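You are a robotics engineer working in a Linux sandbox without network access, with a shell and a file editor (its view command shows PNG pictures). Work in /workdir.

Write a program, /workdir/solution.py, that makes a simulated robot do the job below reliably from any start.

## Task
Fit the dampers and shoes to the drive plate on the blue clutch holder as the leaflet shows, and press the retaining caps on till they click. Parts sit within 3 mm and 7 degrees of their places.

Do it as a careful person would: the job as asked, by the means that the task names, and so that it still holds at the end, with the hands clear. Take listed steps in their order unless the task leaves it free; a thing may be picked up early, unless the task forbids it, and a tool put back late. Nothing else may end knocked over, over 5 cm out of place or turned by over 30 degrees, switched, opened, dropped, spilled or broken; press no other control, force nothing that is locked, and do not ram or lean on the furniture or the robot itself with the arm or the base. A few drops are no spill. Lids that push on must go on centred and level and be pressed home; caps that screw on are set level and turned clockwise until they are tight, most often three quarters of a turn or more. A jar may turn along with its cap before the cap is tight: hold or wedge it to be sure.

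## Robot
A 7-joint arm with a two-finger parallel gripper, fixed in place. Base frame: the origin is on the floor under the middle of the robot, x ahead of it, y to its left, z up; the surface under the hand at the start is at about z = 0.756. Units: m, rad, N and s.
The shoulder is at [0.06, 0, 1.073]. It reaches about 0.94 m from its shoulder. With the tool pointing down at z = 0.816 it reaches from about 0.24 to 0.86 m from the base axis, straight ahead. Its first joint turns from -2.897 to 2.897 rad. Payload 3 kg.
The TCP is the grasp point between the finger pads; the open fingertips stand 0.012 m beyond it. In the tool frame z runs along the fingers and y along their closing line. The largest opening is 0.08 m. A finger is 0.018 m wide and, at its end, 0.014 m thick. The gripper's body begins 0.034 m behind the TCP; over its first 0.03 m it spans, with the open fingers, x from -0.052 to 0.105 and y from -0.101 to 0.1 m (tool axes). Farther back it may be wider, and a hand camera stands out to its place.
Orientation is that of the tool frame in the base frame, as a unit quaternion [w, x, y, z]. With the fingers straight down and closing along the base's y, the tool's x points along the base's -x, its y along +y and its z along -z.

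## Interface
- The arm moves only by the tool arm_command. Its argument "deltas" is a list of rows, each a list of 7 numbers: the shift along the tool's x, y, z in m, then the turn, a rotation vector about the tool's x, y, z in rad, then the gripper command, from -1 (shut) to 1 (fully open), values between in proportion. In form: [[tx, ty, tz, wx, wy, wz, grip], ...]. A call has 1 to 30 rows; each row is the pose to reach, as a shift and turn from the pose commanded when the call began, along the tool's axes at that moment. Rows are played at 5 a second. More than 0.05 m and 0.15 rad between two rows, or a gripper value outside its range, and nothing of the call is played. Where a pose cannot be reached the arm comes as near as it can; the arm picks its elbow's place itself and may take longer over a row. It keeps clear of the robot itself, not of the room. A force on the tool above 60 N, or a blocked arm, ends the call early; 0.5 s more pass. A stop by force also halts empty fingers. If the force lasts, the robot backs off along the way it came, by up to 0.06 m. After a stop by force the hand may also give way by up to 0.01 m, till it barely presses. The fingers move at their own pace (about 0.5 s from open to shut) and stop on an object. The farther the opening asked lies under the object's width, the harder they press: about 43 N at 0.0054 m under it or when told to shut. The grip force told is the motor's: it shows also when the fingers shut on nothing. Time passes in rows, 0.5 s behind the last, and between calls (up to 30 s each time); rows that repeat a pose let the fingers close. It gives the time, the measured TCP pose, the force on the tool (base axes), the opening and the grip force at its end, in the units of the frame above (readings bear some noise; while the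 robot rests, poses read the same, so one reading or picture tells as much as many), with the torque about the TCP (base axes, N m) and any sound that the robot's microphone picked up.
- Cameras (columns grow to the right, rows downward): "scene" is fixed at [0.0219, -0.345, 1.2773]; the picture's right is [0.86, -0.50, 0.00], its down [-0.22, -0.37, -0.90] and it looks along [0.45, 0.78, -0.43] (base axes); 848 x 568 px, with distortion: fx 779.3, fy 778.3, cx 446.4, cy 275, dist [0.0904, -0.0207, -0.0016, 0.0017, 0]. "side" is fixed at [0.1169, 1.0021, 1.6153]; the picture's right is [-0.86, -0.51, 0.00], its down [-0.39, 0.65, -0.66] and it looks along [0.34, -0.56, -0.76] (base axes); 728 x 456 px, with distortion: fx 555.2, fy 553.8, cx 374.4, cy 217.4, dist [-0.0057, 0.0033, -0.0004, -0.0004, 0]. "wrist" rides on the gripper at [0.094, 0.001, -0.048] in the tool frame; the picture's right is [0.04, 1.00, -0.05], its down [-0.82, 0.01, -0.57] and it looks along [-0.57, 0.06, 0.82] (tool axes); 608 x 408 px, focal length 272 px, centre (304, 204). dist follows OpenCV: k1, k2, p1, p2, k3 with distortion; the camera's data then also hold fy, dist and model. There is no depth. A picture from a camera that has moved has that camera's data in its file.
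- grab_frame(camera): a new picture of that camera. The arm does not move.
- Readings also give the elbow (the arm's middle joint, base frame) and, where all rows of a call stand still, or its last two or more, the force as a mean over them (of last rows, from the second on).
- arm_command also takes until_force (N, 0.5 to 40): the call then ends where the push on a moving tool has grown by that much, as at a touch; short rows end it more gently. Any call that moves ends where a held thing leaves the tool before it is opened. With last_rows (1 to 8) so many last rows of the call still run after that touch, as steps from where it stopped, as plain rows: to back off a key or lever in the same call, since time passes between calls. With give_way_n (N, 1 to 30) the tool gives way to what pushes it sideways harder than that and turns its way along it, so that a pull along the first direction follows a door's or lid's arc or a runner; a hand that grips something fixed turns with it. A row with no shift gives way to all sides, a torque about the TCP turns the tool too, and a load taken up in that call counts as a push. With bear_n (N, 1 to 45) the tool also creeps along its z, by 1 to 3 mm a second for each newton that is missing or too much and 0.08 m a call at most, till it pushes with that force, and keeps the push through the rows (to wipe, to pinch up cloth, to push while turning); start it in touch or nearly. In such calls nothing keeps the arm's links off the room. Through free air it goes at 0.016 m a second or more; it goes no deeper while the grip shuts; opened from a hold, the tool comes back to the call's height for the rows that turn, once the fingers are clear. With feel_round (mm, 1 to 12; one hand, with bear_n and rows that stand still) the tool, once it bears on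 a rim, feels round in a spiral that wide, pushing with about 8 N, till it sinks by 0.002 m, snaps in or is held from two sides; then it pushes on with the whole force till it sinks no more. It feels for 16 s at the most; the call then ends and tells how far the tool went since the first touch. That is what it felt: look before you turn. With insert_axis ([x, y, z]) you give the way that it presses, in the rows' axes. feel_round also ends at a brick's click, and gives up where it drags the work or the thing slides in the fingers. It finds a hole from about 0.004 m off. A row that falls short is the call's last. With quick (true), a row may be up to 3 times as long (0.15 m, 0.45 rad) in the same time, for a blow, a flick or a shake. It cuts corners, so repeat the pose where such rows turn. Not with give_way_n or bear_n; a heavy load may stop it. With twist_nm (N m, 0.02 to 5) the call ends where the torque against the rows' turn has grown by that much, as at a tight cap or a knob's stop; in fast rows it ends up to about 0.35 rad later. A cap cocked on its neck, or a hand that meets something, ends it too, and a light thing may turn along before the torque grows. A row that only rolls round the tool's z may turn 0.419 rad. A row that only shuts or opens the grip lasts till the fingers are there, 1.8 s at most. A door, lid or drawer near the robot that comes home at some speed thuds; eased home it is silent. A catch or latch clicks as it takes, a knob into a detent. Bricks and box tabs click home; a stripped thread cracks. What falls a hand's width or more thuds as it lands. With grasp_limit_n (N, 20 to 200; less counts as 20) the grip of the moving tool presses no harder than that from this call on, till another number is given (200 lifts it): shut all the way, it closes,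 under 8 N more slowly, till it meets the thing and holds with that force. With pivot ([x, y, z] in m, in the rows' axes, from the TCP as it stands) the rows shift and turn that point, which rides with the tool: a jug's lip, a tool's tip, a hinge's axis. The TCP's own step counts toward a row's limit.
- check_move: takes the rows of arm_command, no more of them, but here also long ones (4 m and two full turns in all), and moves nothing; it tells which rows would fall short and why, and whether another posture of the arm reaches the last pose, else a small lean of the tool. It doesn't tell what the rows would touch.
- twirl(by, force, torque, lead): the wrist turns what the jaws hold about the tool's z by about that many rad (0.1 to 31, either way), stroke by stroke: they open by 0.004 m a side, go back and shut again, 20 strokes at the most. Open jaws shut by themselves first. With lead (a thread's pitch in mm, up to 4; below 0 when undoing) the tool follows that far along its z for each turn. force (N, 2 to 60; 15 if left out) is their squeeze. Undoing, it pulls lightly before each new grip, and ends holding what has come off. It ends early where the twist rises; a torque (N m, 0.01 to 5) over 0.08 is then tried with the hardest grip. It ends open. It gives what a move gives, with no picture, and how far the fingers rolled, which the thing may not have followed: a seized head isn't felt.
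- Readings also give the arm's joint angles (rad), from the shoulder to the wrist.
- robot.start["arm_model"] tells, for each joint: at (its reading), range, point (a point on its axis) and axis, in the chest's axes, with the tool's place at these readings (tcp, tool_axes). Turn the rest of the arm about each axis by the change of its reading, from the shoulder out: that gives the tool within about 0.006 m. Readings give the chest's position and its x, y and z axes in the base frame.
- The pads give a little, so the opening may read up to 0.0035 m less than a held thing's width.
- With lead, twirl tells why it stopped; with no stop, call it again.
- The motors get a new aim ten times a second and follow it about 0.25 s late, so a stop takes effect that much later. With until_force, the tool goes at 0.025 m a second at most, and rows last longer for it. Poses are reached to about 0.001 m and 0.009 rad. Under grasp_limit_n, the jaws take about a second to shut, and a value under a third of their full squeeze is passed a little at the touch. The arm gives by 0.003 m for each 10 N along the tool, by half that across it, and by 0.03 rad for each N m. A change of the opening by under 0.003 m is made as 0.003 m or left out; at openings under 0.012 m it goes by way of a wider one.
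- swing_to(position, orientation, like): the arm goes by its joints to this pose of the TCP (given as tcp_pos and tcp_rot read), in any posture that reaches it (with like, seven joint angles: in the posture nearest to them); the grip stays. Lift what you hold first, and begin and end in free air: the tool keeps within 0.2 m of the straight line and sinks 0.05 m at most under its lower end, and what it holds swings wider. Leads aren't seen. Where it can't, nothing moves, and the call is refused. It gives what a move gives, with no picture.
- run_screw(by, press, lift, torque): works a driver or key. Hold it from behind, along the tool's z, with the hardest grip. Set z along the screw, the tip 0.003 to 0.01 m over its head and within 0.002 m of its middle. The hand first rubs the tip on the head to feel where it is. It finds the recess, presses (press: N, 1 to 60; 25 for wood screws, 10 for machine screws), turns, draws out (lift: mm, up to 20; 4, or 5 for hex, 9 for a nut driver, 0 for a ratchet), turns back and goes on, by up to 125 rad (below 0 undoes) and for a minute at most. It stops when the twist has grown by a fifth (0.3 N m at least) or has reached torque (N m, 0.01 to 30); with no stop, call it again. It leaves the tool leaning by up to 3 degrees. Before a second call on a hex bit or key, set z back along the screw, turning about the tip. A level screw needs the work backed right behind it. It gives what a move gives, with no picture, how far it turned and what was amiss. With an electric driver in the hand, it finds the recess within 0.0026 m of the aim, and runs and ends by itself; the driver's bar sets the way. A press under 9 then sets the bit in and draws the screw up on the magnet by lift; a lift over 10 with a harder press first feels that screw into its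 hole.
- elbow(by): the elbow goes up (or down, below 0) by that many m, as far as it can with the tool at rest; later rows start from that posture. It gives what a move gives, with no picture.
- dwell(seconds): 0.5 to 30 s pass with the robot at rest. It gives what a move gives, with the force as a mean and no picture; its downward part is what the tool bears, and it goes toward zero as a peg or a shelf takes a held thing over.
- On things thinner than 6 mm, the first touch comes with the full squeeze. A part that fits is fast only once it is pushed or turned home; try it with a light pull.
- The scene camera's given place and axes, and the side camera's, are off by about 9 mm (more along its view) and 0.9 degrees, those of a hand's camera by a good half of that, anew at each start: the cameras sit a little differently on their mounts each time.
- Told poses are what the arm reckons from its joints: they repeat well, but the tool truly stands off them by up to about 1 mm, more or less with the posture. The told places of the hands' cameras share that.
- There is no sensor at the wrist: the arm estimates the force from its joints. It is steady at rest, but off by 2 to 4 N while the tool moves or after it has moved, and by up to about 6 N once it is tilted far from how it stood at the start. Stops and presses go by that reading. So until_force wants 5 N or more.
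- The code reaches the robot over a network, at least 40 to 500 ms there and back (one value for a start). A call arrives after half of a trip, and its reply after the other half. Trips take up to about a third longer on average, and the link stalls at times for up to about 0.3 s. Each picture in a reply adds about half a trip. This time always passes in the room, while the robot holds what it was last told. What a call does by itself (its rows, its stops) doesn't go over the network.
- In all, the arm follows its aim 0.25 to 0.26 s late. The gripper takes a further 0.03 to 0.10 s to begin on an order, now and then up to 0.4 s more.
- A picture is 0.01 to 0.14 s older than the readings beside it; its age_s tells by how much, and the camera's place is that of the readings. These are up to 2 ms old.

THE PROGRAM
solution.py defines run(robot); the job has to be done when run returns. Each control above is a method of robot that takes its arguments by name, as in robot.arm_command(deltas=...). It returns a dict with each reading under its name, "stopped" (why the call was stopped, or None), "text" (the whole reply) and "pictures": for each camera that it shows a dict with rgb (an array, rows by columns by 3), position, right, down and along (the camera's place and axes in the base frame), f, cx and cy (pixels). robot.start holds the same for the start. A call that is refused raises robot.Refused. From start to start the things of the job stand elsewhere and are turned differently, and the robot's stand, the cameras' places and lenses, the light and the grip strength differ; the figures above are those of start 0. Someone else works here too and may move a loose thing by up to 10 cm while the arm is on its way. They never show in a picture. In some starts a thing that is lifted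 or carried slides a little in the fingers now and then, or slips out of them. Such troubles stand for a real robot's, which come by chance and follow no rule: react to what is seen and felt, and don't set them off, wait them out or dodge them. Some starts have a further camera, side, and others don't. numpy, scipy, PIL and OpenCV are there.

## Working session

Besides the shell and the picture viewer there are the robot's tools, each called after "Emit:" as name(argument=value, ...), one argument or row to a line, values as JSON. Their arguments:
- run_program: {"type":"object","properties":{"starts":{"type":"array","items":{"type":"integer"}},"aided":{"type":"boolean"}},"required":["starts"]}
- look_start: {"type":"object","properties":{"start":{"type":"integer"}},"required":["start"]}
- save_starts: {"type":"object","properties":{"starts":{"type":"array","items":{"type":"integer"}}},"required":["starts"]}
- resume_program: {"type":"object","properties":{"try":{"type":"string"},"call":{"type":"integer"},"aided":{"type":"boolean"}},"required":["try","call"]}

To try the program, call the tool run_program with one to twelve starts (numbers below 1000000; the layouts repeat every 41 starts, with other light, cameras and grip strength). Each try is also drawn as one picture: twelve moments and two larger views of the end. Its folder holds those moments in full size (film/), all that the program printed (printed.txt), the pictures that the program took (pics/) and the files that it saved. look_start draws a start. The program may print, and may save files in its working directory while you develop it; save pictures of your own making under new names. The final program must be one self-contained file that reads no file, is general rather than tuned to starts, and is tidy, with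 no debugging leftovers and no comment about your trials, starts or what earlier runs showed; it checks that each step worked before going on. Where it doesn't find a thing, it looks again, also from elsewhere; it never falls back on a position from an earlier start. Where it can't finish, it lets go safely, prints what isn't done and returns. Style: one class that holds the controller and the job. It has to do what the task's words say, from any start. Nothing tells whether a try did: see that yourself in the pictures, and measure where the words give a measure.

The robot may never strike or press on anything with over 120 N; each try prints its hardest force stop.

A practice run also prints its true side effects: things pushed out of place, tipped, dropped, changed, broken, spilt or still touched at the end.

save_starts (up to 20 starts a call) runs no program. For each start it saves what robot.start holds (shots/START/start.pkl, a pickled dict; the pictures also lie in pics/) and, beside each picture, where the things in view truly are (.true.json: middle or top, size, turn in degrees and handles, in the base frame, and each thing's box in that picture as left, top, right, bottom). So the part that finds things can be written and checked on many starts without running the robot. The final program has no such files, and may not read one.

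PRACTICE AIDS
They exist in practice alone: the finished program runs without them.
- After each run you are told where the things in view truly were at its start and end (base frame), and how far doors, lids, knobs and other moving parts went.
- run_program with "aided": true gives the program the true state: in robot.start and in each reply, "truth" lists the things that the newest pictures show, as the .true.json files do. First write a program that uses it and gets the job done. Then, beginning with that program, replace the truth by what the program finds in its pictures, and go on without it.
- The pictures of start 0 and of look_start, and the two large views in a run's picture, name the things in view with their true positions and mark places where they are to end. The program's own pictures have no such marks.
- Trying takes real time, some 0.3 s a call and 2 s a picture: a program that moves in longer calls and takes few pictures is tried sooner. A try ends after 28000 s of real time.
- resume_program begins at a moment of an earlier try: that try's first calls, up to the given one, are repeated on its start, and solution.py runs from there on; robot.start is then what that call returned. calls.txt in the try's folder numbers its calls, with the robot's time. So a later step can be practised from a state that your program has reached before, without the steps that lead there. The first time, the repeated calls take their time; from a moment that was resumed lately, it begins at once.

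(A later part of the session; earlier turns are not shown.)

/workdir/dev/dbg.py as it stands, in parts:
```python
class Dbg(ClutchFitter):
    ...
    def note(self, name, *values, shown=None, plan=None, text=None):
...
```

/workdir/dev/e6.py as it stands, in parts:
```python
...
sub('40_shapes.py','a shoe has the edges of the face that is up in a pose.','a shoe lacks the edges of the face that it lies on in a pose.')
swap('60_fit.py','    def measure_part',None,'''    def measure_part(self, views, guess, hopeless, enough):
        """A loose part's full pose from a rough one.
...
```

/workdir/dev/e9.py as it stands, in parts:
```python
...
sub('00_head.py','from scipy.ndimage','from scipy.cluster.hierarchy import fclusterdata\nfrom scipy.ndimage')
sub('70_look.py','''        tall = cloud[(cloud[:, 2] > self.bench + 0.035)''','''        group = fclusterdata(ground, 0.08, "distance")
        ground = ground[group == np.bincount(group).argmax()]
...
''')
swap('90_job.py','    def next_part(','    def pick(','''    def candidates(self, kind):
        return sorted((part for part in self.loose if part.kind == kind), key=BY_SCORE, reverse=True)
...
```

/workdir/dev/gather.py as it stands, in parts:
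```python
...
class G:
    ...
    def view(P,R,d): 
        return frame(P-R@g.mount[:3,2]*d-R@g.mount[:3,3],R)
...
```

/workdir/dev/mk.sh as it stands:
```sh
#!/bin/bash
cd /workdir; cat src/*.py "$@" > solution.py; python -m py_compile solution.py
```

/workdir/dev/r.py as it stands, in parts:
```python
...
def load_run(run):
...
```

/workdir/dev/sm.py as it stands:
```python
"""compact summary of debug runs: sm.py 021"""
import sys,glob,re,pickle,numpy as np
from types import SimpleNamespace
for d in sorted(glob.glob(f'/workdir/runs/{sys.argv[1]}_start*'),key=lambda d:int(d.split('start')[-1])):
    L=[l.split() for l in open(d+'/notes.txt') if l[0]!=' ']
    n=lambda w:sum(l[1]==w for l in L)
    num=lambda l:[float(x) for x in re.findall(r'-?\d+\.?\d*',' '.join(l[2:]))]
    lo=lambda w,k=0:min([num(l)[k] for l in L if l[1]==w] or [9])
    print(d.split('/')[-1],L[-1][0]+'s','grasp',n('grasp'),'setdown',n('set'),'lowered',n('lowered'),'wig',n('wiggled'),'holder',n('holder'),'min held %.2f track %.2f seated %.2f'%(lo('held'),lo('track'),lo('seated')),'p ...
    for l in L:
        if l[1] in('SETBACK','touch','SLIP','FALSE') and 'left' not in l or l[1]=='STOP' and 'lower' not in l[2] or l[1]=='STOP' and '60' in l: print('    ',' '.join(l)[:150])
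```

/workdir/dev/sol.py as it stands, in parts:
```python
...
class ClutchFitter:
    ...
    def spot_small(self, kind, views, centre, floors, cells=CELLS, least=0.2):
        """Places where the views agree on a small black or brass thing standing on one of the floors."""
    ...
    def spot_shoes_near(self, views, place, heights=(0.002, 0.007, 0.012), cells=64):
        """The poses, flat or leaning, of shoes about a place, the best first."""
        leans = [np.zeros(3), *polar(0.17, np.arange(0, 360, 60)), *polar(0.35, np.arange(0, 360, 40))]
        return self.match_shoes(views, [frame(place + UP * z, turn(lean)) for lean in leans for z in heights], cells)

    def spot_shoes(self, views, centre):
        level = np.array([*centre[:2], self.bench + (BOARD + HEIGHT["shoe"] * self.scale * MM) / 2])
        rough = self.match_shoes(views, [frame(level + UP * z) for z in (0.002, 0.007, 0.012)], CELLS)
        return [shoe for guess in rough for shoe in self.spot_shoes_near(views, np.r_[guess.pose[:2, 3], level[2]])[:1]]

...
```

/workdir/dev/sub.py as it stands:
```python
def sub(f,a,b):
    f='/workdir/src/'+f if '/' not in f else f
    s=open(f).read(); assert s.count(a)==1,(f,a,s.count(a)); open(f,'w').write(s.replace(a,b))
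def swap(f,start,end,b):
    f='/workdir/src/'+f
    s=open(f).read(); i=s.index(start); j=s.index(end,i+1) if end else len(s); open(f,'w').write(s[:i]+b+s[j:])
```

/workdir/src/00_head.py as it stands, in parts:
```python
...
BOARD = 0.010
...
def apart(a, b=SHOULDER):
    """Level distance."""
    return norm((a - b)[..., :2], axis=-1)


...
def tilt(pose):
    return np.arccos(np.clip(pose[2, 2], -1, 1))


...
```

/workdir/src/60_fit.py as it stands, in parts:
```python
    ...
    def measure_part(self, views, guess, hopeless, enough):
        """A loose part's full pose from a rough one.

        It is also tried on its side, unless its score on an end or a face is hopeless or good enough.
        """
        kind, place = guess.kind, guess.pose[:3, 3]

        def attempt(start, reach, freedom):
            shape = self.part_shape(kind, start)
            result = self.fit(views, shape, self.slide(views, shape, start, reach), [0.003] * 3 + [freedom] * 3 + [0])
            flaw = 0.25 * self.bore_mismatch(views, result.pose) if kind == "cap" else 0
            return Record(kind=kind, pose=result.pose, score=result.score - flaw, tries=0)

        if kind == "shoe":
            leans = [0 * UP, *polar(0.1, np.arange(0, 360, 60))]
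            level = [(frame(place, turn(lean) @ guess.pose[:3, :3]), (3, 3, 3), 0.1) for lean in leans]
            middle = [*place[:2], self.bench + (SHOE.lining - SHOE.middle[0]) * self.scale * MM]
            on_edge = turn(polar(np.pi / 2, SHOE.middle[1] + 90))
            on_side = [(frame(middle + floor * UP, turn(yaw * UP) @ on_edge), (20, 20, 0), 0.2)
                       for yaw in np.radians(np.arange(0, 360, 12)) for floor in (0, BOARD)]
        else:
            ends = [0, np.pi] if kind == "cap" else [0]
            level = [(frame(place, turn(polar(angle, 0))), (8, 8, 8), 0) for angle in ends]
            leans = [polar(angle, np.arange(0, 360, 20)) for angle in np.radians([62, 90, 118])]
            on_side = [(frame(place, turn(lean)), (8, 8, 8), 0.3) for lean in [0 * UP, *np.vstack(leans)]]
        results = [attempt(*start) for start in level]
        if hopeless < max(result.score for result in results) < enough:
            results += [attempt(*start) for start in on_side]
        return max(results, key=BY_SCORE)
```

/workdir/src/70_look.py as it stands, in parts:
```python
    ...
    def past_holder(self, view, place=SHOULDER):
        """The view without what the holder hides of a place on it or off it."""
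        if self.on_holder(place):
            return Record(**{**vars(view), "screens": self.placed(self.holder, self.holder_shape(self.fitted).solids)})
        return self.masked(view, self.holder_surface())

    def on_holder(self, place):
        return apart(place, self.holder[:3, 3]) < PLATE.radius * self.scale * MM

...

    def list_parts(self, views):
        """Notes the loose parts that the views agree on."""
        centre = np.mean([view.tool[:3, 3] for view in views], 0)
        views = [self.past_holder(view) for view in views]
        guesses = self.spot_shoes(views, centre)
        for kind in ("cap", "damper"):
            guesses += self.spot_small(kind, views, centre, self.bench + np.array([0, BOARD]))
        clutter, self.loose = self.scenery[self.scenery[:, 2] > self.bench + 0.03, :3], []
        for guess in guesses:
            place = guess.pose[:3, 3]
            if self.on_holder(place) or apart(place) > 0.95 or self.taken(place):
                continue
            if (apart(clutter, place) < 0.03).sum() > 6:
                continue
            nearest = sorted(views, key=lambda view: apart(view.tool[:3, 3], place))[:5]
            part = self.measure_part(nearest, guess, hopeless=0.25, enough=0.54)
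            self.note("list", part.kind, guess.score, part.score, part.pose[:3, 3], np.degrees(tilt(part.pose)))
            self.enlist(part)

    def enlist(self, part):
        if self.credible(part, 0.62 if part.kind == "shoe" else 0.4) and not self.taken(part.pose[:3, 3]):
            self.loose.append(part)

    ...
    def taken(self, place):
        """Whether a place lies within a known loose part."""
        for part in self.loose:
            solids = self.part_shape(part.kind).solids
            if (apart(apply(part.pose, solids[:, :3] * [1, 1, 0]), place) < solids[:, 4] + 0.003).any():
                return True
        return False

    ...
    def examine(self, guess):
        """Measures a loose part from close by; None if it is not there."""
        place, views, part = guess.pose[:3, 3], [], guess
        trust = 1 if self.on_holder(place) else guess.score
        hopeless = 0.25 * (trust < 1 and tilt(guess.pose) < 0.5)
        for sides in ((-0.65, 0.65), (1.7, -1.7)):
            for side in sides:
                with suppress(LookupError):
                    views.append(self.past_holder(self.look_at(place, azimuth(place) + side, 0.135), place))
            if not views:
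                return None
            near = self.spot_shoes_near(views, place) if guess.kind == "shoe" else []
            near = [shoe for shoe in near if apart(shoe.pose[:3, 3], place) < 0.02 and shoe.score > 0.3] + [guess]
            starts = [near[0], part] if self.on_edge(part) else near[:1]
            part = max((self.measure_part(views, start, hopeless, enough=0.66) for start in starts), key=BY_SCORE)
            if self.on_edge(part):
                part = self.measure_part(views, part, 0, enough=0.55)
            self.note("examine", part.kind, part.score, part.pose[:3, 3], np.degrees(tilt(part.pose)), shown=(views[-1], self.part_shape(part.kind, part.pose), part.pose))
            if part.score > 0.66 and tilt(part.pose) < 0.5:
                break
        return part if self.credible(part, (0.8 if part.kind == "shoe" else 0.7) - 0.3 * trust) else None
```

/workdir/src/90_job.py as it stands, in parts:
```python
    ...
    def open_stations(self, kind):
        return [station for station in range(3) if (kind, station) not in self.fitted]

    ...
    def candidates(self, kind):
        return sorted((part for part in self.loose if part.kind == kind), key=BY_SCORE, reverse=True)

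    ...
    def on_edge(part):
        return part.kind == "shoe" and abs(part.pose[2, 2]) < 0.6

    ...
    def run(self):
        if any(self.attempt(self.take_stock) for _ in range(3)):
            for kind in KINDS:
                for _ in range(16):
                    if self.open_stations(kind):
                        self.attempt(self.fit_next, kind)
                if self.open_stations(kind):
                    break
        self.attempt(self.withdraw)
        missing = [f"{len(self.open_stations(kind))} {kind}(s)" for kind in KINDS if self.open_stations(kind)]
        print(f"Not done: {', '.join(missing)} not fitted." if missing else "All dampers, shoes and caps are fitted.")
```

```bash
cd /workdir; for s in 30 37; do echo == $s; tac runs/029_start$s/notes.txt | grep -E " list " | head -44 | awk '$3!="cap"' | cut -c1-70; done
```

```text
== 30
1111 list damper 0.5155611 0.11 [0.333 0.51  0.749] 0.00
1111 list damper 0.51648474 0.50 [0.117 0.695 0.751] 124.60
1111 list damper 0.5273104 0.17 [-0.204  0.126  0.758] 0.00
1111 list damper 0.5546236 0.13 [0.232 0.493 0.758] 0.00
1111 list damper 0.59696984 0.12 [0.202 0.915 0.753] 0.00
1111 list damper 0.7233608 0.09 [0.19  0.896 0.768] 0.00
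1111 list damper 0.7391906 0.14 [0.156 0.312 0.764] 0.00
1111 list damper 1.1215539 0.19 [0.133 0.229 0.755] 0.00
1111 list shoe 0.34 0.25 [0.25  0.693 0.743] 169.43
1111 list shoe 0.30 0.32 [0.238 0.367 0.769] 94.09
1111 list shoe 0.29 0.34 [0.246 0.368 0.775] 97.52
1111 list shoe 0.36 0.46 [-0.149  0.195  0.749] 147.24
1111 list shoe 0.30 0.43 [0.23  0.867 0.779] 83.26
917 list damper 0.51478434 0.10 [0.179 0.859 0.771] 0.00
917 list damper 0.5199151 0.48 [0.41  0.404 0.776] 107.57
917 list damper 0.6485262 0.18 [0.357 0.237 0.755] 0.00
917 list shoe 0.30 0.54 [0.408 0.371 0.767] 89.20
917 list shoe 0.28 0.61 [0.297 0.268 0.771] 85.37
917 list shoe 0.30 0.42 [0.243 0.369 0.767] 81.89
796 list damper 0.51888275 0.45 [0.409 0.404 0.776] 107.48
796 list damper 0.6047611 0.09 [0.193 0.843 0.75 ] 0.00
796 list damper 0.65349054 0.20 [0.358 0.237 0.753] 0.00
796 list damper 0.6894226 0.11 [0.193 0.826 0.758] 0.00
796 list damper 0.7437568 0.23 [0.312 0.261 0.762] 0.00
796 list shoe 0.29 0.34 [0.239 0.368 0.768] 86.65
796 list shoe 0.27 0.59 [0.281 0.28  0.78 ] 89.68
796 list shoe 0.29 0.54 [0.408 0.371 0.768] 89.47
636 list damper 0.63792133 0.20 [0.366 0.229 0.755] 0.00
== 37
918 list damper 0.3563447 0.14 [0.2   0.732 0.754] 0.00
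918 list damper 0.36181545 0.11 [0.154 0.69  0.763] 0.00
918 list damper 0.41833353 0.22 [0.364 0.653 0.759] 0.00
918 list damper 0.44808388 0.55 [0.201 0.758 0.755] 115.64
918 list damper 0.5214462 0.17 [0.039 0.832 0.768] 0.00
918 list damper 0.59266424 0.14 [0.358 0.637 0.755] 0.00
823 list damper 0.4445963 0.59 [0.2   0.758 0.754] 64.69
823 list damper 0.45159483 0.12 [0.637 0.464 0.776] 0.00
823 list damper 0.48039818 0.08 [0.487 0.561 0.768] 0.00
823 list damper 0.4952898 0.17 [0.04  0.838 0.763] 0.00
823 list damper 0.6089077 0.23 [0.359 0.645 0.764] 0.00
727 list damper 0.45780897 0.18 [0.636 0.464 0.779] 0.00
727 list damper 0.4801407 0.58 [0.201 0.758 0.754] 112.58
727 list damper 0.48536777 0.10 [0.486 0.547 0.753] 0.00
727 list damper 0.5487695 0.20 [0.04  0.837 0.764] 0.00
727 list damper 0.5832257 0.24 [0.36  0.645 0.764] 0.00
727 list shoe 0.31 0.23 [0.605 0.553 0.759] 159.66
584 list damper 0.46379662 0.18 [0.518 0.457 0.754] 0.00
584 list damper 0.5007005 0.21 [0.039 0.833 0.767] 0.00
584 list damper 0.50115347 0.07 [0.484 0.544 0.765] 0.00
584 list damper 0.575027 0.21 [0.359 0.644 0.765] 0.00
584 list shoe 0.33 0.20 [0.596 0.555 0.755] 171.22
584 list shoe 0.61 0.84 [0.526 0.426 0.762] 1.70
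61 list damper 0.4975629 0.07 [0.485 0.547 0.753] 0.00
61 list damper 0.5318036 0.21 [0.04  0.83  0.761] 0.00
61 list damper 0.5982032 0.24 [0.356 0.635 0.758] 0.00
61 list damper 1.096129 0.74 [0.381 0.521 0.771] 0.00
61 list damper 1.1275606 0.75 [0.328 0.542 0.77 ] 0.00
61 list damper 1.134644 0.80 [0.399 0.646 0.771] 0.00
```

```bash
cd /workdir/dev; cat > e10.py <<'EOF'
from sub import *
swap('70_look.py','    def list_parts(','    def enlist(','''    def list_parts(self, views):
        """Notes the loose parts that the views agree on; with no damper left, a dark spot may be a shoe on its edge."""
        centre = np.mean([view.tool[:3, 3] for view in views], 0)
        views, floors = [self.past_holder(view) for view in views], self.bench + np.array([0, BOARD])
        guesses = self.spot_shoes(views, centre) + self.spot_small("cap", views, centre, floors)
        if self.open_stations("damper") or self.setbacks > 1:
            guesses += self.spot_small("damper" if self.open_stations("damper") else "shoe", views, centre, floors)
        clutter, self.loose = self.scenery[self.scenery[:, 2] > self.bench + 0.03, :3], []
        for guess in guesses:
            place, shoe = guess.pose[:3, 3], guess.kind == "shoe"
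            if self.on_holder(place) or apart(place) > 0.95 or self.taken(place):
                continue
            if (apart(clutter, place) < 0.03).sum() > 6:
                continue
            if shoe and sum(part.score > 0.7 for part in self.candidates("shoe")) >= len(self.open_stations("shoe")):
                continue
            nearest = sorted(views, key=lambda view: apart(view.tool[:3, 3], place))[:5]
            part = self.measure_part(nearest, guess, hopeless=-1 if shoe else 0.25, enough=0.54)
            self.note("list", part.kind, guess.score, part.score, part.pose[:3, 3], np.degrees(tilt(part.pose)))
            self.enlist(part)

''')
sub('70_look.py','''            if self.on_edge(part):
                part = self.measure_part(views, part, 0, enough=0.55)
''','')
sub('70_look.py','''        hopeless = 0.25 * (trust < 1 and tilt(guess.pose) < 0.5)
''','''        hopeless = 0.25 if trust < 1 and tilt(guess.pose) < 0.5 else -1
        stray = 0.05 if guess.score == 1 else 0.02
''')
sub('70_look.py','''apart(shoe.pose[:3, 3], place) < 0.02 and shoe.score > 0.3] + [guess]
            starts = [near[0], part] if self.on_edge(part) else near[:1]
''','''apart(shoe.pose[:3, 3], place) < stray and shoe.score > 0.3] + [guess]
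            starts = [near[0], part] if self.on_edge(part) else near[:1]
''')
sub('70_look.py','self.spot_shoes_near(views, place) if','self.spot_shoes_near(views, place, cells=96) if')
sub('60_fit.py','''(20, 20, 0), 0.2)
                       for yaw in np.radians(np.arange(0, 360, 12)) for floor in (0, BOARD)]''','''(30, 30, 0), 0.2)
                       for yaw in np.radians(np.arange(0, 360, 12)) for floor in (0, BOARD) if not self.on_holder(place)]''')
EOF
python e10.py; cat > q17.py <<'EOF'
from r import *
import time
np.set_printoptions(precision=3,suppress=True)
pr=lambda *a,**k:print('  ',*[np.round(x,3) if not isinstance(x,str) else x for x in a])
for run,i in (('029_start28',62),('029_start28',69),('029_start34',43),('029_start37',48),('029_start37',55),('027_start30',66),('029_start30',56)):
    at=load_run(run); c=at(i)[0]; c.setbacks=0; c.blocks=[]; V=iter([at(j)[1] for j in range(i,i+4)])
    c.look_at=lambda *a:next(V); c.note=pr; t=time.time(); g=c.loose[-1]
    r=c.examine(g); print(run,r is not None,round(time.time()-t))
EOF
python q17.py
```

```text
   examine shoe 0.858 [ 0.67  -0.207  0.764] 0.815
029_start28 True 1
   examine shoe 0.793 [ 0.707 -0.183  0.764] 179.427
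   examine shoe 0.8 [ 0.708 -0.183  0.764] 179.129
029_start28 True 2
   examine shoe 0.777 [ 0.57  -0.074  0.766] 179.912
   examine shoe 0.77 [ 0.57  -0.073  0.766] 179.771
029_start34 True 2
   examine shoe 0.425 [0.624 0.443 0.772] 89.786
   examine shoe 0.672 [0.621 0.441 0.772] 90.563
029_start37 True 31
   examine shoe 0.848 [0.526 0.426 0.761] 0.469
029_start37 True 1
   examine shoe 0.229 [0.365 0.332 0.766] 88.21
   examine shoe 0.34 [0.35  0.331 0.768] 88.759
027_start30 False 31
   examine shoe 0.853 [0.462 0.338 0.757] 0.641
029_start30 True 1
```

```bash
cd /workdir; dev/mk.sh dev/dbg.py; rm -rf dev/src_030; cp -r src dev/src_030; df -h . | tail -1
```

```text
/dev/vda        252G  5.8G   76G   8% /
```

Emit:
run_program(
  starts=[35,38,39,40,26,28,33,25,24,12],
  aided=true,
)

```text
start 35: the program ran to its end; ended at 668 s after 393 calls; force stops 0; side effects: none; picture: runs/030_start35/film.png
truly, at the start (base frame, m): clutch holder middle [0.312, 0.553, 0.791], turned -129.0 degrees; rubber damper middle [0.528, 0.448, 0.774], turned 169.0 degrees; clutch shoe middle [0.147, 0.551, 0.776], turned -45.0 degrees; rubber damper middle [0.44, 0.54, 0.764], turned 53.0 degrees; clutch shoe middle [0.231, 0.626, 0.776], turned 131.0 degrees; rubber damper middle [0.525, 0.419, 0.774], turned -41.0 degrees; clutch shoe middle [0.169, 0.762, 0.776], turned -63.0 degrees; retaining cap middle [0.411, 0.455, 0.773], turned 65.0 degrees; retaining cap middle [0.498, 0.444, 0.773], turned -140.0 degrees; retaining cap middle [0.465, 0.406, 0.773], turned -142.0 degrees; shoe board middle [0.177, 0.646, 0.763], turned -29.0 degrees
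truly, at the end (base frame, m): clutch holder middle [0.312, 0.552, 0.791], turned -129.0 degrees; rubber damper middle [0.314, 0.51, 0.805], turned -166.0 degrees; clutch shoe middle [0.296, 0.52, 0.806], turned -159.0 degrees; rubber damper middle [0.274, 0.571, 0.805], turned -20.0 degrees; clutch shoe middle [0.348, 0.554, 0.806], turned -40.0 degrees; rubber damper middle [0.347, 0.575, 0.805], turned -44.0 degrees; clutch shoe middle [0.292, 0.582, 0.806], turned 81.0 degrees; retaining cap middle [0.347, 0.524, 0.82], turned 44.0 degrees; retaining cap middle [0.269, 0.536, 0.82], turned -122.0 degrees; retaining cap middle [0.319, 0.597, 0.82], turned -122.0 degrees; damper board middle [0.471, 0.441, 0.762], turned -34.0 degrees; shoe board middle [0.177, 0.646, 0.763], turned -29.0 degrees
All dampers, shoes and caps are fitted.

start 38: the program ran to its end; ended at 726 s after 493 calls; force stops 0; side effects: none; picture: runs/030_start38/film.png
truly, at the start (base frame, m): clutch holder middle [0.433, 0.384, 0.804], turned -59.0 degrees; rubber damper middle [0.554, 0.295, 0.776], turned 76.0 degrees; clutch shoe middle [0.309, 0.5, 0.787], turned -141.0 degrees; rubber damper middle [0.596, 0.269, 0.787], turned -157.0 degrees; clutch shoe middle [0.371, 0.545, 0.787], turned 0.0 degrees; rubber damper middle [0.666, 0.213, 0.776], turned 94.0 degrees; clutch shoe middle [0.402, 0.609, 0.787], turned -31.0 degrees; retaining cap middle [0.499, 0.156, 0.786], turned -104.0 degrees; retaining cap middle [0.575, 0.212, 0.786], turned 56.0 degrees; retaining cap middle [0.539, 0.162, 0.786], turned -140.0 degrees; shoe board middle [0.364, 0.551, 0.774], turned -43.0 degrees
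truly, at the end (base frame, m): clutch holder middle [0.432, 0.384, 0.804], turned -59.0 degrees; rubber damper middle [0.422, 0.425, 0.817], turned 167.0 degrees; clutch shoe middle [0.397, 0.375, 0.818], turned 151.0 degrees; rubber damper middle [0.401, 0.354, 0.817], turned -153.0 degrees; clutch shoe middle [0.457, 0.357, 0.818], turned -89.0 degrees; rubber damper middle [0.473, 0.371, 0.817], turned -136.0 degrees; clutch shoe middle [0.442, 0.418, 0.818], turned 31.0 degrees; retaining cap middle [0.391, 0.406, 0.833], turned -77.0 degrees; retaining cap middle [0.472, 0.408, 0.833], turned 81.0 degrees; retaining cap middle [0.433, 0.337, 0.833], turned -112.0 degrees; shoe board middle [0.364, 0.551, 0.774], turned -43.0 degrees; damper board middle [0.565, 0.19, 0.775], turned -64.0 degrees
Setback: the part slipped out of the fingers.
Setback: the damper is no longer where it was.
All dampers, shoes and caps are fitted.

start 39: the program ran to its end; ended at 769 s after 443 calls; force stops 0; side effects: none; picture: runs/030_start39/film.png
truly, at the start (base frame, m): clutch holder middle [0.408, 0.463, 0.787], turned 145.0 degrees; rubber damper middle [0.424, 0.301, 0.771], turned -150.0 degrees; clutch shoe middle [0.284, 0.551, 0.771], turned 120.0 degrees; rubber damper middle [0.5, 0.305, 0.771], turned -27.0 degrees; clutch shoe middle [0.25, 0.691, 0.773], turned 60.0 degrees; rubber damper middle [0.566, 0.335, 0.771], turned 41.0 degrees; clutch shoe middle [0.378, 0.775, 0.773], turned 115.0 degrees; retaining cap middle [0.457, 0.332, 0.77], turned 29.0 degrees; retaining cap middle [0.494, 0.355, 0.77], turned -87.0 degrees; retaining cap middle [0.459, 0.381, 0.77], turned 137.0 degrees; damper board middle [0.49, 0.342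, 0.76], turned -52.0 degrees
truly, at the end (base frame, m): clutch holder middle [0.409, 0.463, 0.787], turned 145.0 degrees; rubber damper middle [0.432, 0.431, 0.799], turned -103.0 degrees; clutch shoe middle [0.413, 0.429, 0.8], turned -126.0 degrees; rubber damper middle [0.369, 0.457, 0.799], turned -89.0 degrees; clutch shoe middle [0.436, 0.483, 0.8], turned -6.0 degrees; rubber damper middle [0.424, 0.499, 0.799], turned 47.0 degrees; clutch shoe middle [0.378, 0.475, 0.8], turned 115.0 degrees; retaining cap middle [0.39, 0.501, 0.813], turned 41.0 degrees; retaining cap middle [0.384, 0.428, 0.813], turned -71.0 degrees; retaining cap middle [0.451, 0.459, 0.813], turned 108.0 degrees; damper board middle [0.49, 0.342, 0.76], turned -52.0 degrees
All dampers, shoes and caps are fitted.

start 40: the program ran to its end; ended at 778 s after 464 calls; force stops 0; side effects: none; picture: runs/030_start40/film.png
truly, at the start (base frame, m): clutch holder middle [0.535, 0.429, 0.785], turned 129.0 degrees; rubber damper middle [0.566, 0.212, 0.771], turned 100.0 degrees; clutch shoe middle [0.494, 0.593, 0.771], turned 114.0 degrees; rubber damper middle [0.565, 0.341, 0.761], turned -50.0 degrees; clutch shoe middle [0.45, 0.511, 0.771], turned 94.0 degrees; rubber damper middle [0.558, 0.172, 0.761], turned 12.0 degrees; clutch shoe middle [0.459, 0.684, 0.771], turned -172.0 degrees; retaining cap middle [0.528, 0.157, 0.76], turned 84.0 degrees; retaining cap middle [0.632, 0.316, 0.77], turned -105.0 degrees; retaining cap middle [0.637, 0.285, 0.77], turned 95.0 degrees
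truly, at the end (base frame, m): clutch holder middle [0.534, 0.431, 0.785], turned 127.0 degrees; rubber damper middle [0.546, 0.395, 0.797], turned 142.0 degrees; clutch shoe middle [0.528, 0.4, 0.798], turned -144.0 degrees; rubber damper middle [0.559, 0.46, 0.797], turned -116.0 degrees; clutch shoe middle [0.565, 0.442, 0.798], turned -24.0 degrees; rubber damper middle [0.497, 0.439, 0.797], turned 41.0 degrees; clutch shoe middle [0.51, 0.453, 0.798], turned 96.0 degrees; retaining cap middle [0.502, 0.407, 0.811], turned 65.0 degrees; retaining cap middle [0.572, 0.415, 0.811], turned -122.0 degrees; retaining cap middle [0.529, 0.472, 0.811], turned 119.0 degrees; damper board middle [0.589, 0.25, 0.76], turned -78.0 degrees; shoe board middle [0.424, 0.568, 0.759], turned -52.0 degrees
All dampers, shoes and caps are fitted.

start 26: the program ran to its end; ended at 514 s after 354 calls; force stops 0; side effects: none; picture: runs/030_start26/film.png
truly, at the start (base frame, m): clutch holder middle [0.224, 0.502, 0.797], turned -122.0 degrees; rubber damper middle [0.365, 0.478, 0.782], turned -42.0 degrees; clutch shoe middle [0.107, 0.615, 0.783], turned -103.0 degrees; rubber damper middle [0.416, 0.462, 0.782], turned 17.0 degrees; clutch shoe middle [0.14, 0.742, 0.783], turned -95.0 degrees; rubber damper middle [0.305, 0.369, 0.772], turned -160.0 degrees; clutch shoe middle [0.197, 0.699, 0.783], turned 48.0 degrees; retaining cap middle [0.318, 0.428, 0.781], turned -38.0 degrees; retaining cap middle [0.342, 0.456, 0.781], turned 140.0 degrees; retaining cap middle [0.408, 0.413, 0.781], turned -71.0 degrees; damper board middle [0.368, 0.466, 0.771], turned -22.0 degrees; shoe board middle [0.107, 0.676, 0.771], turned -42.0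 degrees; broken clip middle [0.333, 0.653, 0.767], turned 122.0 degrees
truly, at the end (base frame, m): clutch holder middle [0.224, 0.504, 0.797], turned -121.0 degrees; rubber damper middle [0.186, 0.517, 0.809], turned 21.0 degrees; clutch shoe middle [0.257, 0.51, 0.81], turned -32.0 degrees; rubber damper middle [0.231, 0.465, 0.809], turned 44.0 degrees; clutch shoe middle [0.213, 0.472, 0.81], turned -152.0 degrees; rubber damper middle [0.254, 0.53, 0.809], turned 165.0 degrees; clutch shoe middle [0.202, 0.529, 0.81], turned 88.0 degrees; retaining cap middle [0.26, 0.482, 0.823], turned -43.0 degrees; retaining cap middle [0.187, 0.483, 0.823], turned 170.0 degrees; retaining cap middle [0.224, 0.546, 0.823], turned -49.0 degrees; damper board middle [0.368, 0.466, 0.771], turned -22.0 degrees; broken clip middle [0.333, 0.653, 0.767], turned 122.0 degrees; shoe board middle [0.107, 0.676, 0.771], turned -42.0 degrees
All dampers, shoes and caps are fitted.

start 28: the program ran to its end; ended at 1490 s after 669 calls; force stops 0; side effects: none; picture: runs/030_start28/film.png
truly, at the start (base frame, m): clutch holder middle [0.684, 0.178, 0.791], turned -33.0 degrees; rubber damper middle [0.69, -0.029, 0.774], turned 165.0 degrees; clutch shoe middle [0.606, 0.486, 0.773], turned -98.0 degrees; rubber damper middle [0.582, 0.022, 0.774], turned 130.0 degrees; clutch shoe middle [0.731, 0.401, 0.774], turned 131.0 degrees; rubber damper middle [0.634, 0.036, 0.774], turned 122.0 degrees; clutch shoe middle [0.823, 0.463, 0.774], turned -100.0 degrees; retaining cap middle [0.754, -0.03, 0.763], turned 112.0 degrees; retaining cap middle [0.599, -0.009, 0.773], turned -102.0 degrees; retaining cap middle [0.594, 0.05, 0.773], turned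 -174.0 degrees
truly, at the end (base frame, m): clutch holder middle [0.685, 0.178, 0.791], turned -33.0 degrees; rubber damper middle [0.658, 0.212, 0.805], turned -107.0 degrees; clutch shoe middle [0.719, 0.165, 0.806], turned -63.0 degrees; rubber damper middle [0.67, 0.138, 0.805], turned 87.0 degrees; clutch shoe middle [0.657, 0.155, 0.806], turned 176.0 degrees; rubber damper middle [0.728, 0.184, 0.805], turned 101.0 degrees; clutch shoe middle [0.68, 0.214, 0.806], turned 56.0 degrees; retaining cap middle [0.711, 0.217, 0.82], turned 142.0 degrees; retaining cap middle [0.639, 0.181, 0.82], turned -92.0 degrees; retaining cap middle [0.706, 0.137, 0.82], turned -166.0 degrees; damper board middle [0.665, 0.017, 0.762], turned -108.0 degrees
Setback: the part slipped out of the fingers.
Setback: the part slipped out of the fingers.
Setback: the part slipped out of the fingers.
Setback: the arm fell short (stopped in row 1: the held thing left the tool; the commanded pose is now the measured one).
Setback: no loose shoe is to be seen.
Setback: the part slipped out of the fingers.
All dampers, shoes and caps are fitted.

start 33: the program ran to its end; ended at 588 s after 352 calls; force stops 0; side effects: none; picture: runs/030_start33/film.png
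truly, at the start (base frame, m): clutch holder middle [0.302, 0.496, 0.789], turned 176.0 degrees; rubber damper middle [0.344, 0.321, 0.774], turned -171.0 degrees; clutch shoe middle [0.12, 0.575, 0.774], turned 41.0 degrees; rubber damper middle [0.436, 0.381, 0.774], turned -127.0 degrees; clutch shoe middle [0.177, 0.625, 0.774], turned -18.0 degrees; rubber damper middle [0.345, 0.352, 0.774], turned 3.0 degrees; clutch shoe middle [0.272, 0.672, 0.774], turned 148.0 degrees; retaining cap middle [0.442, 0.323, 0.773], turned 8.0 degrees; retaining cap middle [0.381, 0.411, 0.773], turned -41.0 degrees; retaining cap middle [0.322, 0.276, 0.762], turned 129.0 degrees; damper board middle [0.408, 0.359, 0.762], turned -40.0 degrees; broken clip middle [0.447, 0.501, 0.758], turned -99.0 degrees; rag middle [0.703, 0.305, 0.775], its own corners [[0.692, 0.31, 0.766], [0.733, 0.309, 0.757], [0.819, 0.415, 0.758], [0.603, 0.329, 0.762]], 45% lying open
truly, at the end (base frame, m): clutch holder middle [0.302, 0.496, 0.789], turned 176.0 degrees; rubber damper middle [0.296, 0.536, 0.802], turned -143.0 degrees; clutch shoe middle [0.268, 0.491, 0.803], turned 146.0 degrees; rubber damper middle [0.27, 0.471, 0.802], turned -165.0 degrees; clutch shoe middle [0.324, 0.469, 0.803], turned -94.0 degrees; rubber damper middle [0.34, 0.481, 0.802], turned 60.0 degrees; clutch shoe middle [0.315, 0.528, 0.803], turned 26.0 degrees; retaining cap middle [0.341, 0.515, 0.816], turned 21.0 degrees; retaining cap middle [0.3, 0.452, 0.816], turned -74.0 degrees; retaining cap middle [0.266, 0.52, 0.816], turned 155.0 degrees; damper board middle [0.408, 0.359, 0.762], turned -40.0 degrees; broken clip middle [0.447, 0.501, 0.758], turned -99.0 degrees; shoe board middle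 [0.183, 0.616, 0.761], turned -45.0 degrees
All dampers, shoes and caps are fitted.

start 25: the program ran to its end; ended at 541 s after 347 calls; force stops 0; side effects: none; picture: runs/030_start25/film.png
truly, at the start (base frame, m): clutch holder middle [0.464, 0.404, 0.799], turned -154.0 degrees; rubber damper middle [0.545, 0.252, 0.784], turned -46.0 degrees; clutch shoe middle [0.322, 0.537, 0.786], turned 142.0 degrees; rubber damper middle [0.507, 0.223, 0.784], turned -173.0 degrees; clutch shoe middle [0.444, 0.625, 0.786], turned -2.0 degrees; rubber damper middle [0.497, 0.294, 0.775], turned -163.0 degrees; clutch shoe middle [0.501, 0.565, 0.786], turned -96.0 degrees; retaining cap middle [0.584, 0.267, 0.783], turned 16.0 degrees; retaining cap middle [0.605, 0.294, 0.783], turned -116.0 degrees; retaining cap middle [0.635, 0.264, 0.783], turned 1.0 degrees; damper board middle [0.584, 0.23, 0.773], turned -44.0 degrees; shoe board middle [0.402, 0.556, 0.774], turned -51.0 degrees
truly, at the end (base frame, m): clutch holder middle [0.465, 0.403, 0.799], turned -154.0 degrees; rubber damper middle [0.45, 0.368, 0.811], turned -29.0 degrees; clutch shoe middle [0.439, 0.383, 0.812], turned 175.0 degrees; rubber damper middle [0.441, 0.433, 0.811], turned -109.0 degrees; clutch shoe middle [0.494, 0.391, 0.812], turned -65.0 degrees; rubber damper middle [0.502, 0.409, 0.811], turned 111.0 degrees; clutch shoe middle [0.46, 0.436, 0.812], turned 55.0 degrees; retaining cap middle [0.424, 0.406, 0.824], turned 26.0 degrees; retaining cap middle [0.487, 0.437, 0.824], turned -103.0 degrees; retaining cap middle [0.482, 0.367, 0.824], turned 20.0 degrees; damper board middle [0.584, 0.23, 0.773], turned -44.0 degrees; shoe board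 middle [0.402, 0.556, 0.774], turned -51.0 degrees
All dampers, shoes and caps are fitted.

start 24: the program ran to its end; ended at 760 s after 399 calls; force stops 0; side effects: none; picture: runs/030_start24/film.png
truly, at the start (base frame, m): clutch holder middle [0.323, 0.605, 0.794], turned 121.0 degrees; rubber damper middle [0.418, 0.435, 0.779], turned 61.0 degrees; clutch shoe middle [0.15, 0.572, 0.776], turned 62.0 degrees; rubber damper middle [0.435, 0.363, 0.779], turned 156.0 degrees; clutch shoe middle [0.155, 0.674, 0.781], turned 106.0 degrees; rubber damper middle [0.435, 0.545, 0.769], turned 12.0 degrees; clutch shoe middle [0.223, 0.745, 0.781], turned 4.0 degrees; retaining cap middle [0.511, 0.46, 0.778], turned 8.0 degrees; retaining cap middle [0.383, 0.399, 0.778], turned -13.0 degrees; retaining cap middle [0.373, 0.37, 0.768], turned 74.0 degrees; damper board middle [0.459, 0.446, 0.768], turned -33.0 degrees; shoe board middle [0.198, 0.707, 0.768], turned -46.0 degrees
truly, at the end (base frame, m): clutch holder middle [0.323, 0.606, 0.794], turned 120.0 degrees; rubber damper middle [0.287, 0.617, 0.806], turned 126.0 degrees; clutch shoe middle [0.301, 0.63, 0.807], turned 90.0 degrees; rubber damper middle [0.352, 0.631, 0.806], turned 124.0 degrees; clutch shoe middle [0.313, 0.575, 0.807], turned -150.0 degrees; rubber damper middle [0.331, 0.568, 0.806], turned -65.0 degrees; clutch shoe middle [0.355, 0.612, 0.807], turned -30.0 degrees; retaining cap middle [0.323, 0.647, 0.82], turned 35.0 degrees; retaining cap middle [0.288, 0.585, 0.82], turned 9.0 degrees; retaining cap middle [0.359, 0.585, 0.82], turned 85.0 degrees; damper board middle [0.459, 0.446, 0.768], turned -33.0 degrees; shoe board middle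 [0.198, 0.707, 0.768], turned -46.0 degrees
Setback: the part slipped out of the fingers.
All dampers, shoes and caps are fitted.

start 12: the program ran to its end; ended at 535 s after 353 calls; force stops 0; side effects: none; picture: runs/030_start12/film.png
truly, at the start (base frame, m): clutch holder middle [0.273, 0.622, 0.783], turned 143.0 degrees; rubber damper middle [0.408, 0.515, 0.769], turned -60.0 degrees; clutch shoe middle [0.137, 0.652, 0.77], turned -105.0 degrees; rubber damper middle [0.303, 0.49, 0.759], turned -40.0 degrees; clutch shoe middle [0.054, 0.704, 0.77], turned -144.0 degrees; rubber damper middle [0.356, 0.495, 0.769], turned -114.0 degrees; clutch shoe middle [0.081, 0.841, 0.77], turned 12.0 degrees; retaining cap middle [0.433, 0.502, 0.768], turned -55.0 degrees; retaining cap middle [0.418, 0.556, 0.768], turned -145.0 degrees; retaining cap middle [0.423, 0.627, 0.768], turned -64.0 degrees; shoe board middle [0.12, 0.774, 0.758], turned -23.0 degrees
truly, at the end (base frame, m): clutch holder middle [0.272, 0.622, 0.783], turned 143.0 degrees; rubber damper middle [0.294, 0.591, 0.795], turned 13.0 degrees; clutch shoe middle [0.275, 0.59, 0.796], turned -127.0 degrees; rubber damper middle [0.288, 0.656, 0.795], turned -63.0 degrees; clutch shoe middle [0.299, 0.64, 0.796], turned -7.0 degrees; rubber damper middle [0.234, 0.618, 0.795], turned -22.0 degrees; clutch shoe middle [0.243, 0.635, 0.796], turned 112.0 degrees; retaining cap middle [0.248, 0.589, 0.808], turned -37.0 degrees; retaining cap middle [0.256, 0.659, 0.808], turned -137.0 degrees; retaining cap middle [0.313, 0.617, 0.808], turned -57.0 degrees; damper board middle [0.4, 0.555, 0.757], turned -35.0 degrees
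All dampers, shoes and caps are fitted.
```

```bash
cd /workdir; python dev/sm.py 030; sed -n '/^3[0-9][0-9] seated/,$p' runs/030_start28/notes.txt | grep -v -E " (pin|felt|chk|map|track|list (cap|damper)) " | head -90 | cut -c1-130
```

```text
030_start12 529s grasp 9 setdown 0 lowered 13 wig 4 holder 1 min held 0.55 track 0.68 seated 0.43 press [('T', 21), ('T', 14), ('T', 15)]
030_start24 751s grasp 10 setdown 0 lowered 10 wig 1 holder 1 min held 0.59 track 0.64 seated 0.50 press [('T', 32), ('T', 38), ('T', 23)]
     291 SLIP shoe from holder 118 height 115
     291 SETBACK the part slipped out of the fingers
030_start25 535s grasp 9 setdown 0 lowered 12 wig 3 holder 1 min held 0.55 track 0.58 seated 0.53 press [('T', 11), ('T', 11), ('T', 12)]
030_start26 508s grasp 9 setdown 0 lowered 14 wig 5 holder 1 min held 0.53 track 0.66 seated 0.40 press [('T', 17), ('T', 15), ('T', 10)]
030_start28 1481s grasp 16 setdown 4 lowered 11 wig 2 holder 2 min held 0.65 track 0.72 seated 0.56 press [('T', 38), ('T', 38), ('T', 37)]
     309 SLIP shoe from holder 299 height 64
     309 SETBACK the part slipped out of the fingers
     400 SLIP shoe from holder 140 height 115
     400 SETBACK the part slipped out of the fingers
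     681 SLIP shoe from holder 325 height 32
     681 SETBACK the part slipped out of the fingers
     682 SLIP None from holder 326 height 39
     787 SETBACK no loose shoe is to be seen
     936 SLIP shoe from holder 310 height 55
     936 SETBACK the part slipped out of the fingers
030_start33 582s grasp 9 setdown 0 lowered 13 wig 4 holder 1 min held 0.59 track 0.54 seated 0.40 press [('T', 18), ('T', 18), ('T', 14)]
030_start35 661s grasp 10 setdown 1 lowered 10 wig 1 holder 1 min held 0.62 track 0.63 seated 0.38 press [('T', 34), ('T', 31), ('T', 22)]
030_start38 721s grasp 12 setdown 1 lowered 10 wig 1 holder 1 min held 0.59 track 0.72 seated 0.54 press [('T', 26), ('T', 22), ('F', 48), ('T', 38)]
     104 SLIP damper from holder 101 height 115
     104 SETBACK the part slipped out of the fingers
     157 SETBACK the damper is no longer where it was
030_start39 762s grasp 10 setdown 1 lowered 11 wig 2 holder 1 min held 0.56 track 0.63 seated 0.32 press [('T', 23), ('T', 18), ('T', 16)]
030_start40 772s grasp 11 setdown 2 lowered 14 wig 5 holder 1 min held 0.56 track 0.64 seated 0.40 press [('T', 11), ('T', 12), ('T', 13)]
```

```bash
cd /workdir; awk '$1>270' runs/030_start28/notes.txt | grep -v -E " (pin|felt|chk|map|track|released|list (cap|damper)) " | head -84 | cut -c1-130; echo; grep -B12 -A12 "pressed False" runs/030_start38/notes.txt | cut -c1-130
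```

```text
272 seated damper 0.58 0.02 [ 0.  -0.  -0.3] #39
287 examine shoe 0.79 [0.825 0.46  0.774] 0.21 T[ 0.3  0.3 -0.3] 0 #41
287 grasp 4.26 4.26 [165.6  29.9   0.2] False
299 hover 0.88 [ 0.4 -0.2  0. ] #42
305 grip 29.70 29.30 [0.3 0.1 0.1]
309 SLIP shoe from holder 299 height 64
309 SETBACK the part slipped out of the fingers
353 list shoe 0.78 0.78 [0.727 0.402 0.774] 0.68
353 list shoe 0.68 0.79 [0.822 0.459 0.774] 0.54
353 list shoe 0.59 0.72 [0.608 0.483 0.774] 14.16
373 examine shoe 0.79 [0.823 0.459 0.774] 0.29 T[-0.4 -0.4  0. ] 0 #54
373 grasp 4.05 4.05 [175.4  29.9   0.3] False
385 hover 0.88 [ 0.1 -0.5  0. ] #55
392 grip 30.00 29.30 [ 0.1 -0.3 -0. ]
395 set down 0.18 0.18 [ 0.687 -0.149  0.775] [-0.5 30.1  0. ] 1.00
400 SLIP shoe from holder 140 height 115
400 SETBACK the part slipped out of the fingers
441 list shoe 0.79 0.76 [0.728 0.402 0.774] 0.59
441 list shoe 0.71 0.76 [0.861 0.208 0.764] 178.57
441 list shoe 0.63 0.77 [0.608 0.483 0.773] 14.80
460 examine shoe 0.77 [0.608 0.483 0.774] 14.18 #67
460 grasp 0.83 0.83 [ -6.1 -10.6  -9.5] True
467 hover 0.77 [ 0.3 -0.1 -0. ] #68
473 grip 29.10 29.30 [-0.2  0.   0.2]
478 held 0.83 [ 0.4  5.1 13.5] [-0.2 -0.  -0.1] 29.10 #69
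485 held 0.82 [ 0.5  5.1 13.4] [-0.   0.1  0. ] 29.10 #70
488 held 0.82 [ 0.5  5.1 13.4] [-0.  0. -0.] 29.10 #71
499 lowered [ 0.2 -0.4  1.9] 24.76 [-2.1  0.8 -2.8]
508 seated shoe 0.76 0.50 [-0.1  0.   0.2] #72
521 examine shoe 0.82 [0.728 0.402 0.774] 0.37 #74
521 grasp 0.18 0.18 [-109.8    0.1   -0.4] True
530 hover 0.88 [ 0.3 -0.   0. ] #75
537 grip 28.80 29.30 [-0.1  0.4 -0.1]
541 held 0.88 [12.5  6.8  6.5] [-0.1  0.1 -0.1] 29.10 #76
547 held 0.86 [12.4  7.   6.6] [-0.4 -0.2 -0. ] 28.80 #77
551 held 0.86 [12.5  6.9  6.6] [-0.  0. -0.] 28.80 #78
561 lowered [0.2 0.3 8.3] 24.76 [-1.7 -0.8 -1.5]
570 seated shoe 0.79 0.50 [-0.   0.2  0.1] #79
581 examine shoe 0.74 [0.86  0.208 0.764] 178.94 #81
590 examine shoe 0.76 [0.86  0.208 0.764] 178.87 #83
590 grasp 6.59 6.59 [186.    9.9   1.1] False
602 hover 0.79 [-0.3 -0.5  0. ] #84
609 grip 29.40 29.30 [ 0.7 -0.8 -0.1]
613 set down -0.27 -0.27 [ 0.69  -0.147  0.774] [-0.7 10.2  0. ] -1.00
646 examine shoe 0.74 [ 0.673 -0.152  0.764] 179.29 T[0.5 0.4 0.7] 180 #86
662 examine shoe 0.77 [ 0.673 -0.152  0.764] 179.63 T[0.4 0.3 0.6] 180 #88
662 grasp 3.83 3.83 [ 11.2 -26.8   0.3] False
672 hover 0.60 [0.5 0.2 0. ] #89
679 grip 29.70 29.30 [-0.3 -0.1  0. ]
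681 SLIP shoe from holder 325 height 32
681 SETBACK the part slipped out of the fingers
682 SLIP None from holder 326 height 39
682 SETBACK the arm fell short (stopped in row 1: the held thing left the tool; the commanded pose is now the measured one)
724 list shoe 0.28 0.46 [0.59  0.053 0.774] 90.42
724 list shoe 0.64635134 0.45 [0.647 0.091 0.788] 98.09
724 list shoe 0.55148363 0.34 [0.708 0.071 0.788] 97.95
724 list shoe 0.50617266 0.41 [0.762 0.272 0.774] 91.07
724 list shoe 0.48759937 0.45 [0.655 0.088 0.787] 85.51
787 holder 0.83 1.08
787 fallen shoe 0.32 0.38 [0.681 0.222 0.79 ] 9.73
787 SETBACK no loose shoe is to be seen
857 list shoe 0.67 0.69 [ 0.671 -0.135  0.764] 179.22
857 list shoe 0.36 0.45 [0.587 0.042 0.775] 92.69
857 list shoe 0.31 0.43 [0.587 0.041 0.774] 91.84
857 list shoe 0.6044364 0.31 [0.739 0.247 0.787] 89.65
857 list shoe 0.603426 0.43 [ 0.743 -0.051  0.777] 80.22
857 list shoe 0.52117395 0.38 [0.742 0.094 0.775] 83.76
857 list shoe 0.50407887 0.44 [0.761 0.276 0.773] 94.41
857 list shoe 0.50086594 0.50 [ 0.709 -0.269  0.788] 85.37
857 list shoe 0.4489541 0.31 [ 0.654 -0.109  0.778] 88.50
899 examine shoe 0.74 [ 0.671 -0.135  0.765] 179.12 T[ 0.7 -0.1  0.1] 180 #117
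915 examine shoe 0.76 [ 0.671 -0.136  0.764] 179.47 T[0.2 0.1 0.6] 180 #119
915 grasp 3.83 3.83 [ 15.4 -26.8   0.6] False
925 hover 0.61 [0.4 0.1 0. ] #120
932 grip 29.70 29.30 [0.6 0.  0.2]
936 SLIP shoe from holder 310 height 55
936 SETBACK the part slipped out of the fingers
978 list shoe 0.53 0.75 [ 0.673 -0.136  0.764] 178.88
1002 examine shoe 0.75 [ 0.673 -0.136  0.764] 179.76 T[0.1 0.2 0.5] 180 #132
1018 examine shoe 0.77 [ 0.673 -0.136  0.765] 179.66 T[0.2 0.3 0.4] 180 #134
1018 grasp 3.83 3.83 [  7.8 -26.9   0.4] False
1028 hover 0.61 [ 0.   0.1 -0. ] #135
1036 grip 29.70 29.30 [-0.2 -0.8  0.3]
1039 set down -0.53 -0.53 [ 0.658 -0.241  0.809] [-76.6  84.8   0. ] 0.37

651 examine cap 0.80 [0.499 0.156 0.786] 0.00 T[-0.  -0.3  0.5] 0 #112
651 grasp 0.01 0.01 [3.2 0.  0. ] True
654 hover 0.76 [ 0.3 -0.2 -0. ] #113
659 grip 15.00 16.20 [-0.9  0.4  0. ]
662 held 0.67 [-0.  -0.3  8.4] [-0.  0. -0.] 15.00 T[-0.2  0.5 -0. ] 0 #114
666 held 0.67 [-0.  -0.3  8.3] [0. 0. 0.] 15.00 T[-0.4  0.4 -0. ] 0 #115
666 track 0.82 [-0.2 -0.2 -0. ] -0.04 #115
666 pin 0.52 [-0.2  0.1  0. ] #115
669 held 0.63 [-0.  -0.3  8.4] [-0. -0.  0.] 15.00 T[-0.7  0.1 -0.1] 0 #116
669 track 0.79 [-0.  -0.2  0. ] -0.01 #116
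669 pin 0.53 [-0.1  0.1  0. ] #116
676 lowered [-0.1 -0.2  1.7] 8.53 [-0.4 -3.9  3.6]
690 pressed False [-2.9 -6.2 48.4] [-0.8  0.2 -1.7] [ -2.7  -3.  -24. ]
699 released 0.00
699 track 0.79 [0.  0.2 0. ] -0.03 #117
699 seated cap 0.80 -0.14 [-0.1  0.   1.6] #117
706 felt [0.3 0.  2. ] [ 0.7 -2.8  0. ]
717 pressed True [-1.8 -7.9 38.1] [-0.9 -0.7  0.5] [ -1.7  -2.8 -17.6]
721 track 0.83 [ 0.1 -0.1 -0. ] -0.18 #118
721 seated cap 0.78 -0.09 [-0.  -0.   0.5] #118
```

```bash
cd /workdir/dev; python - <<'EOF'
from sub import *
sub('90_job.py','for _ in range(16):','for _ in range(22):')
EOF
cd ..; dev/mk.sh dev/dbg.py
```

```text
(no output)
```

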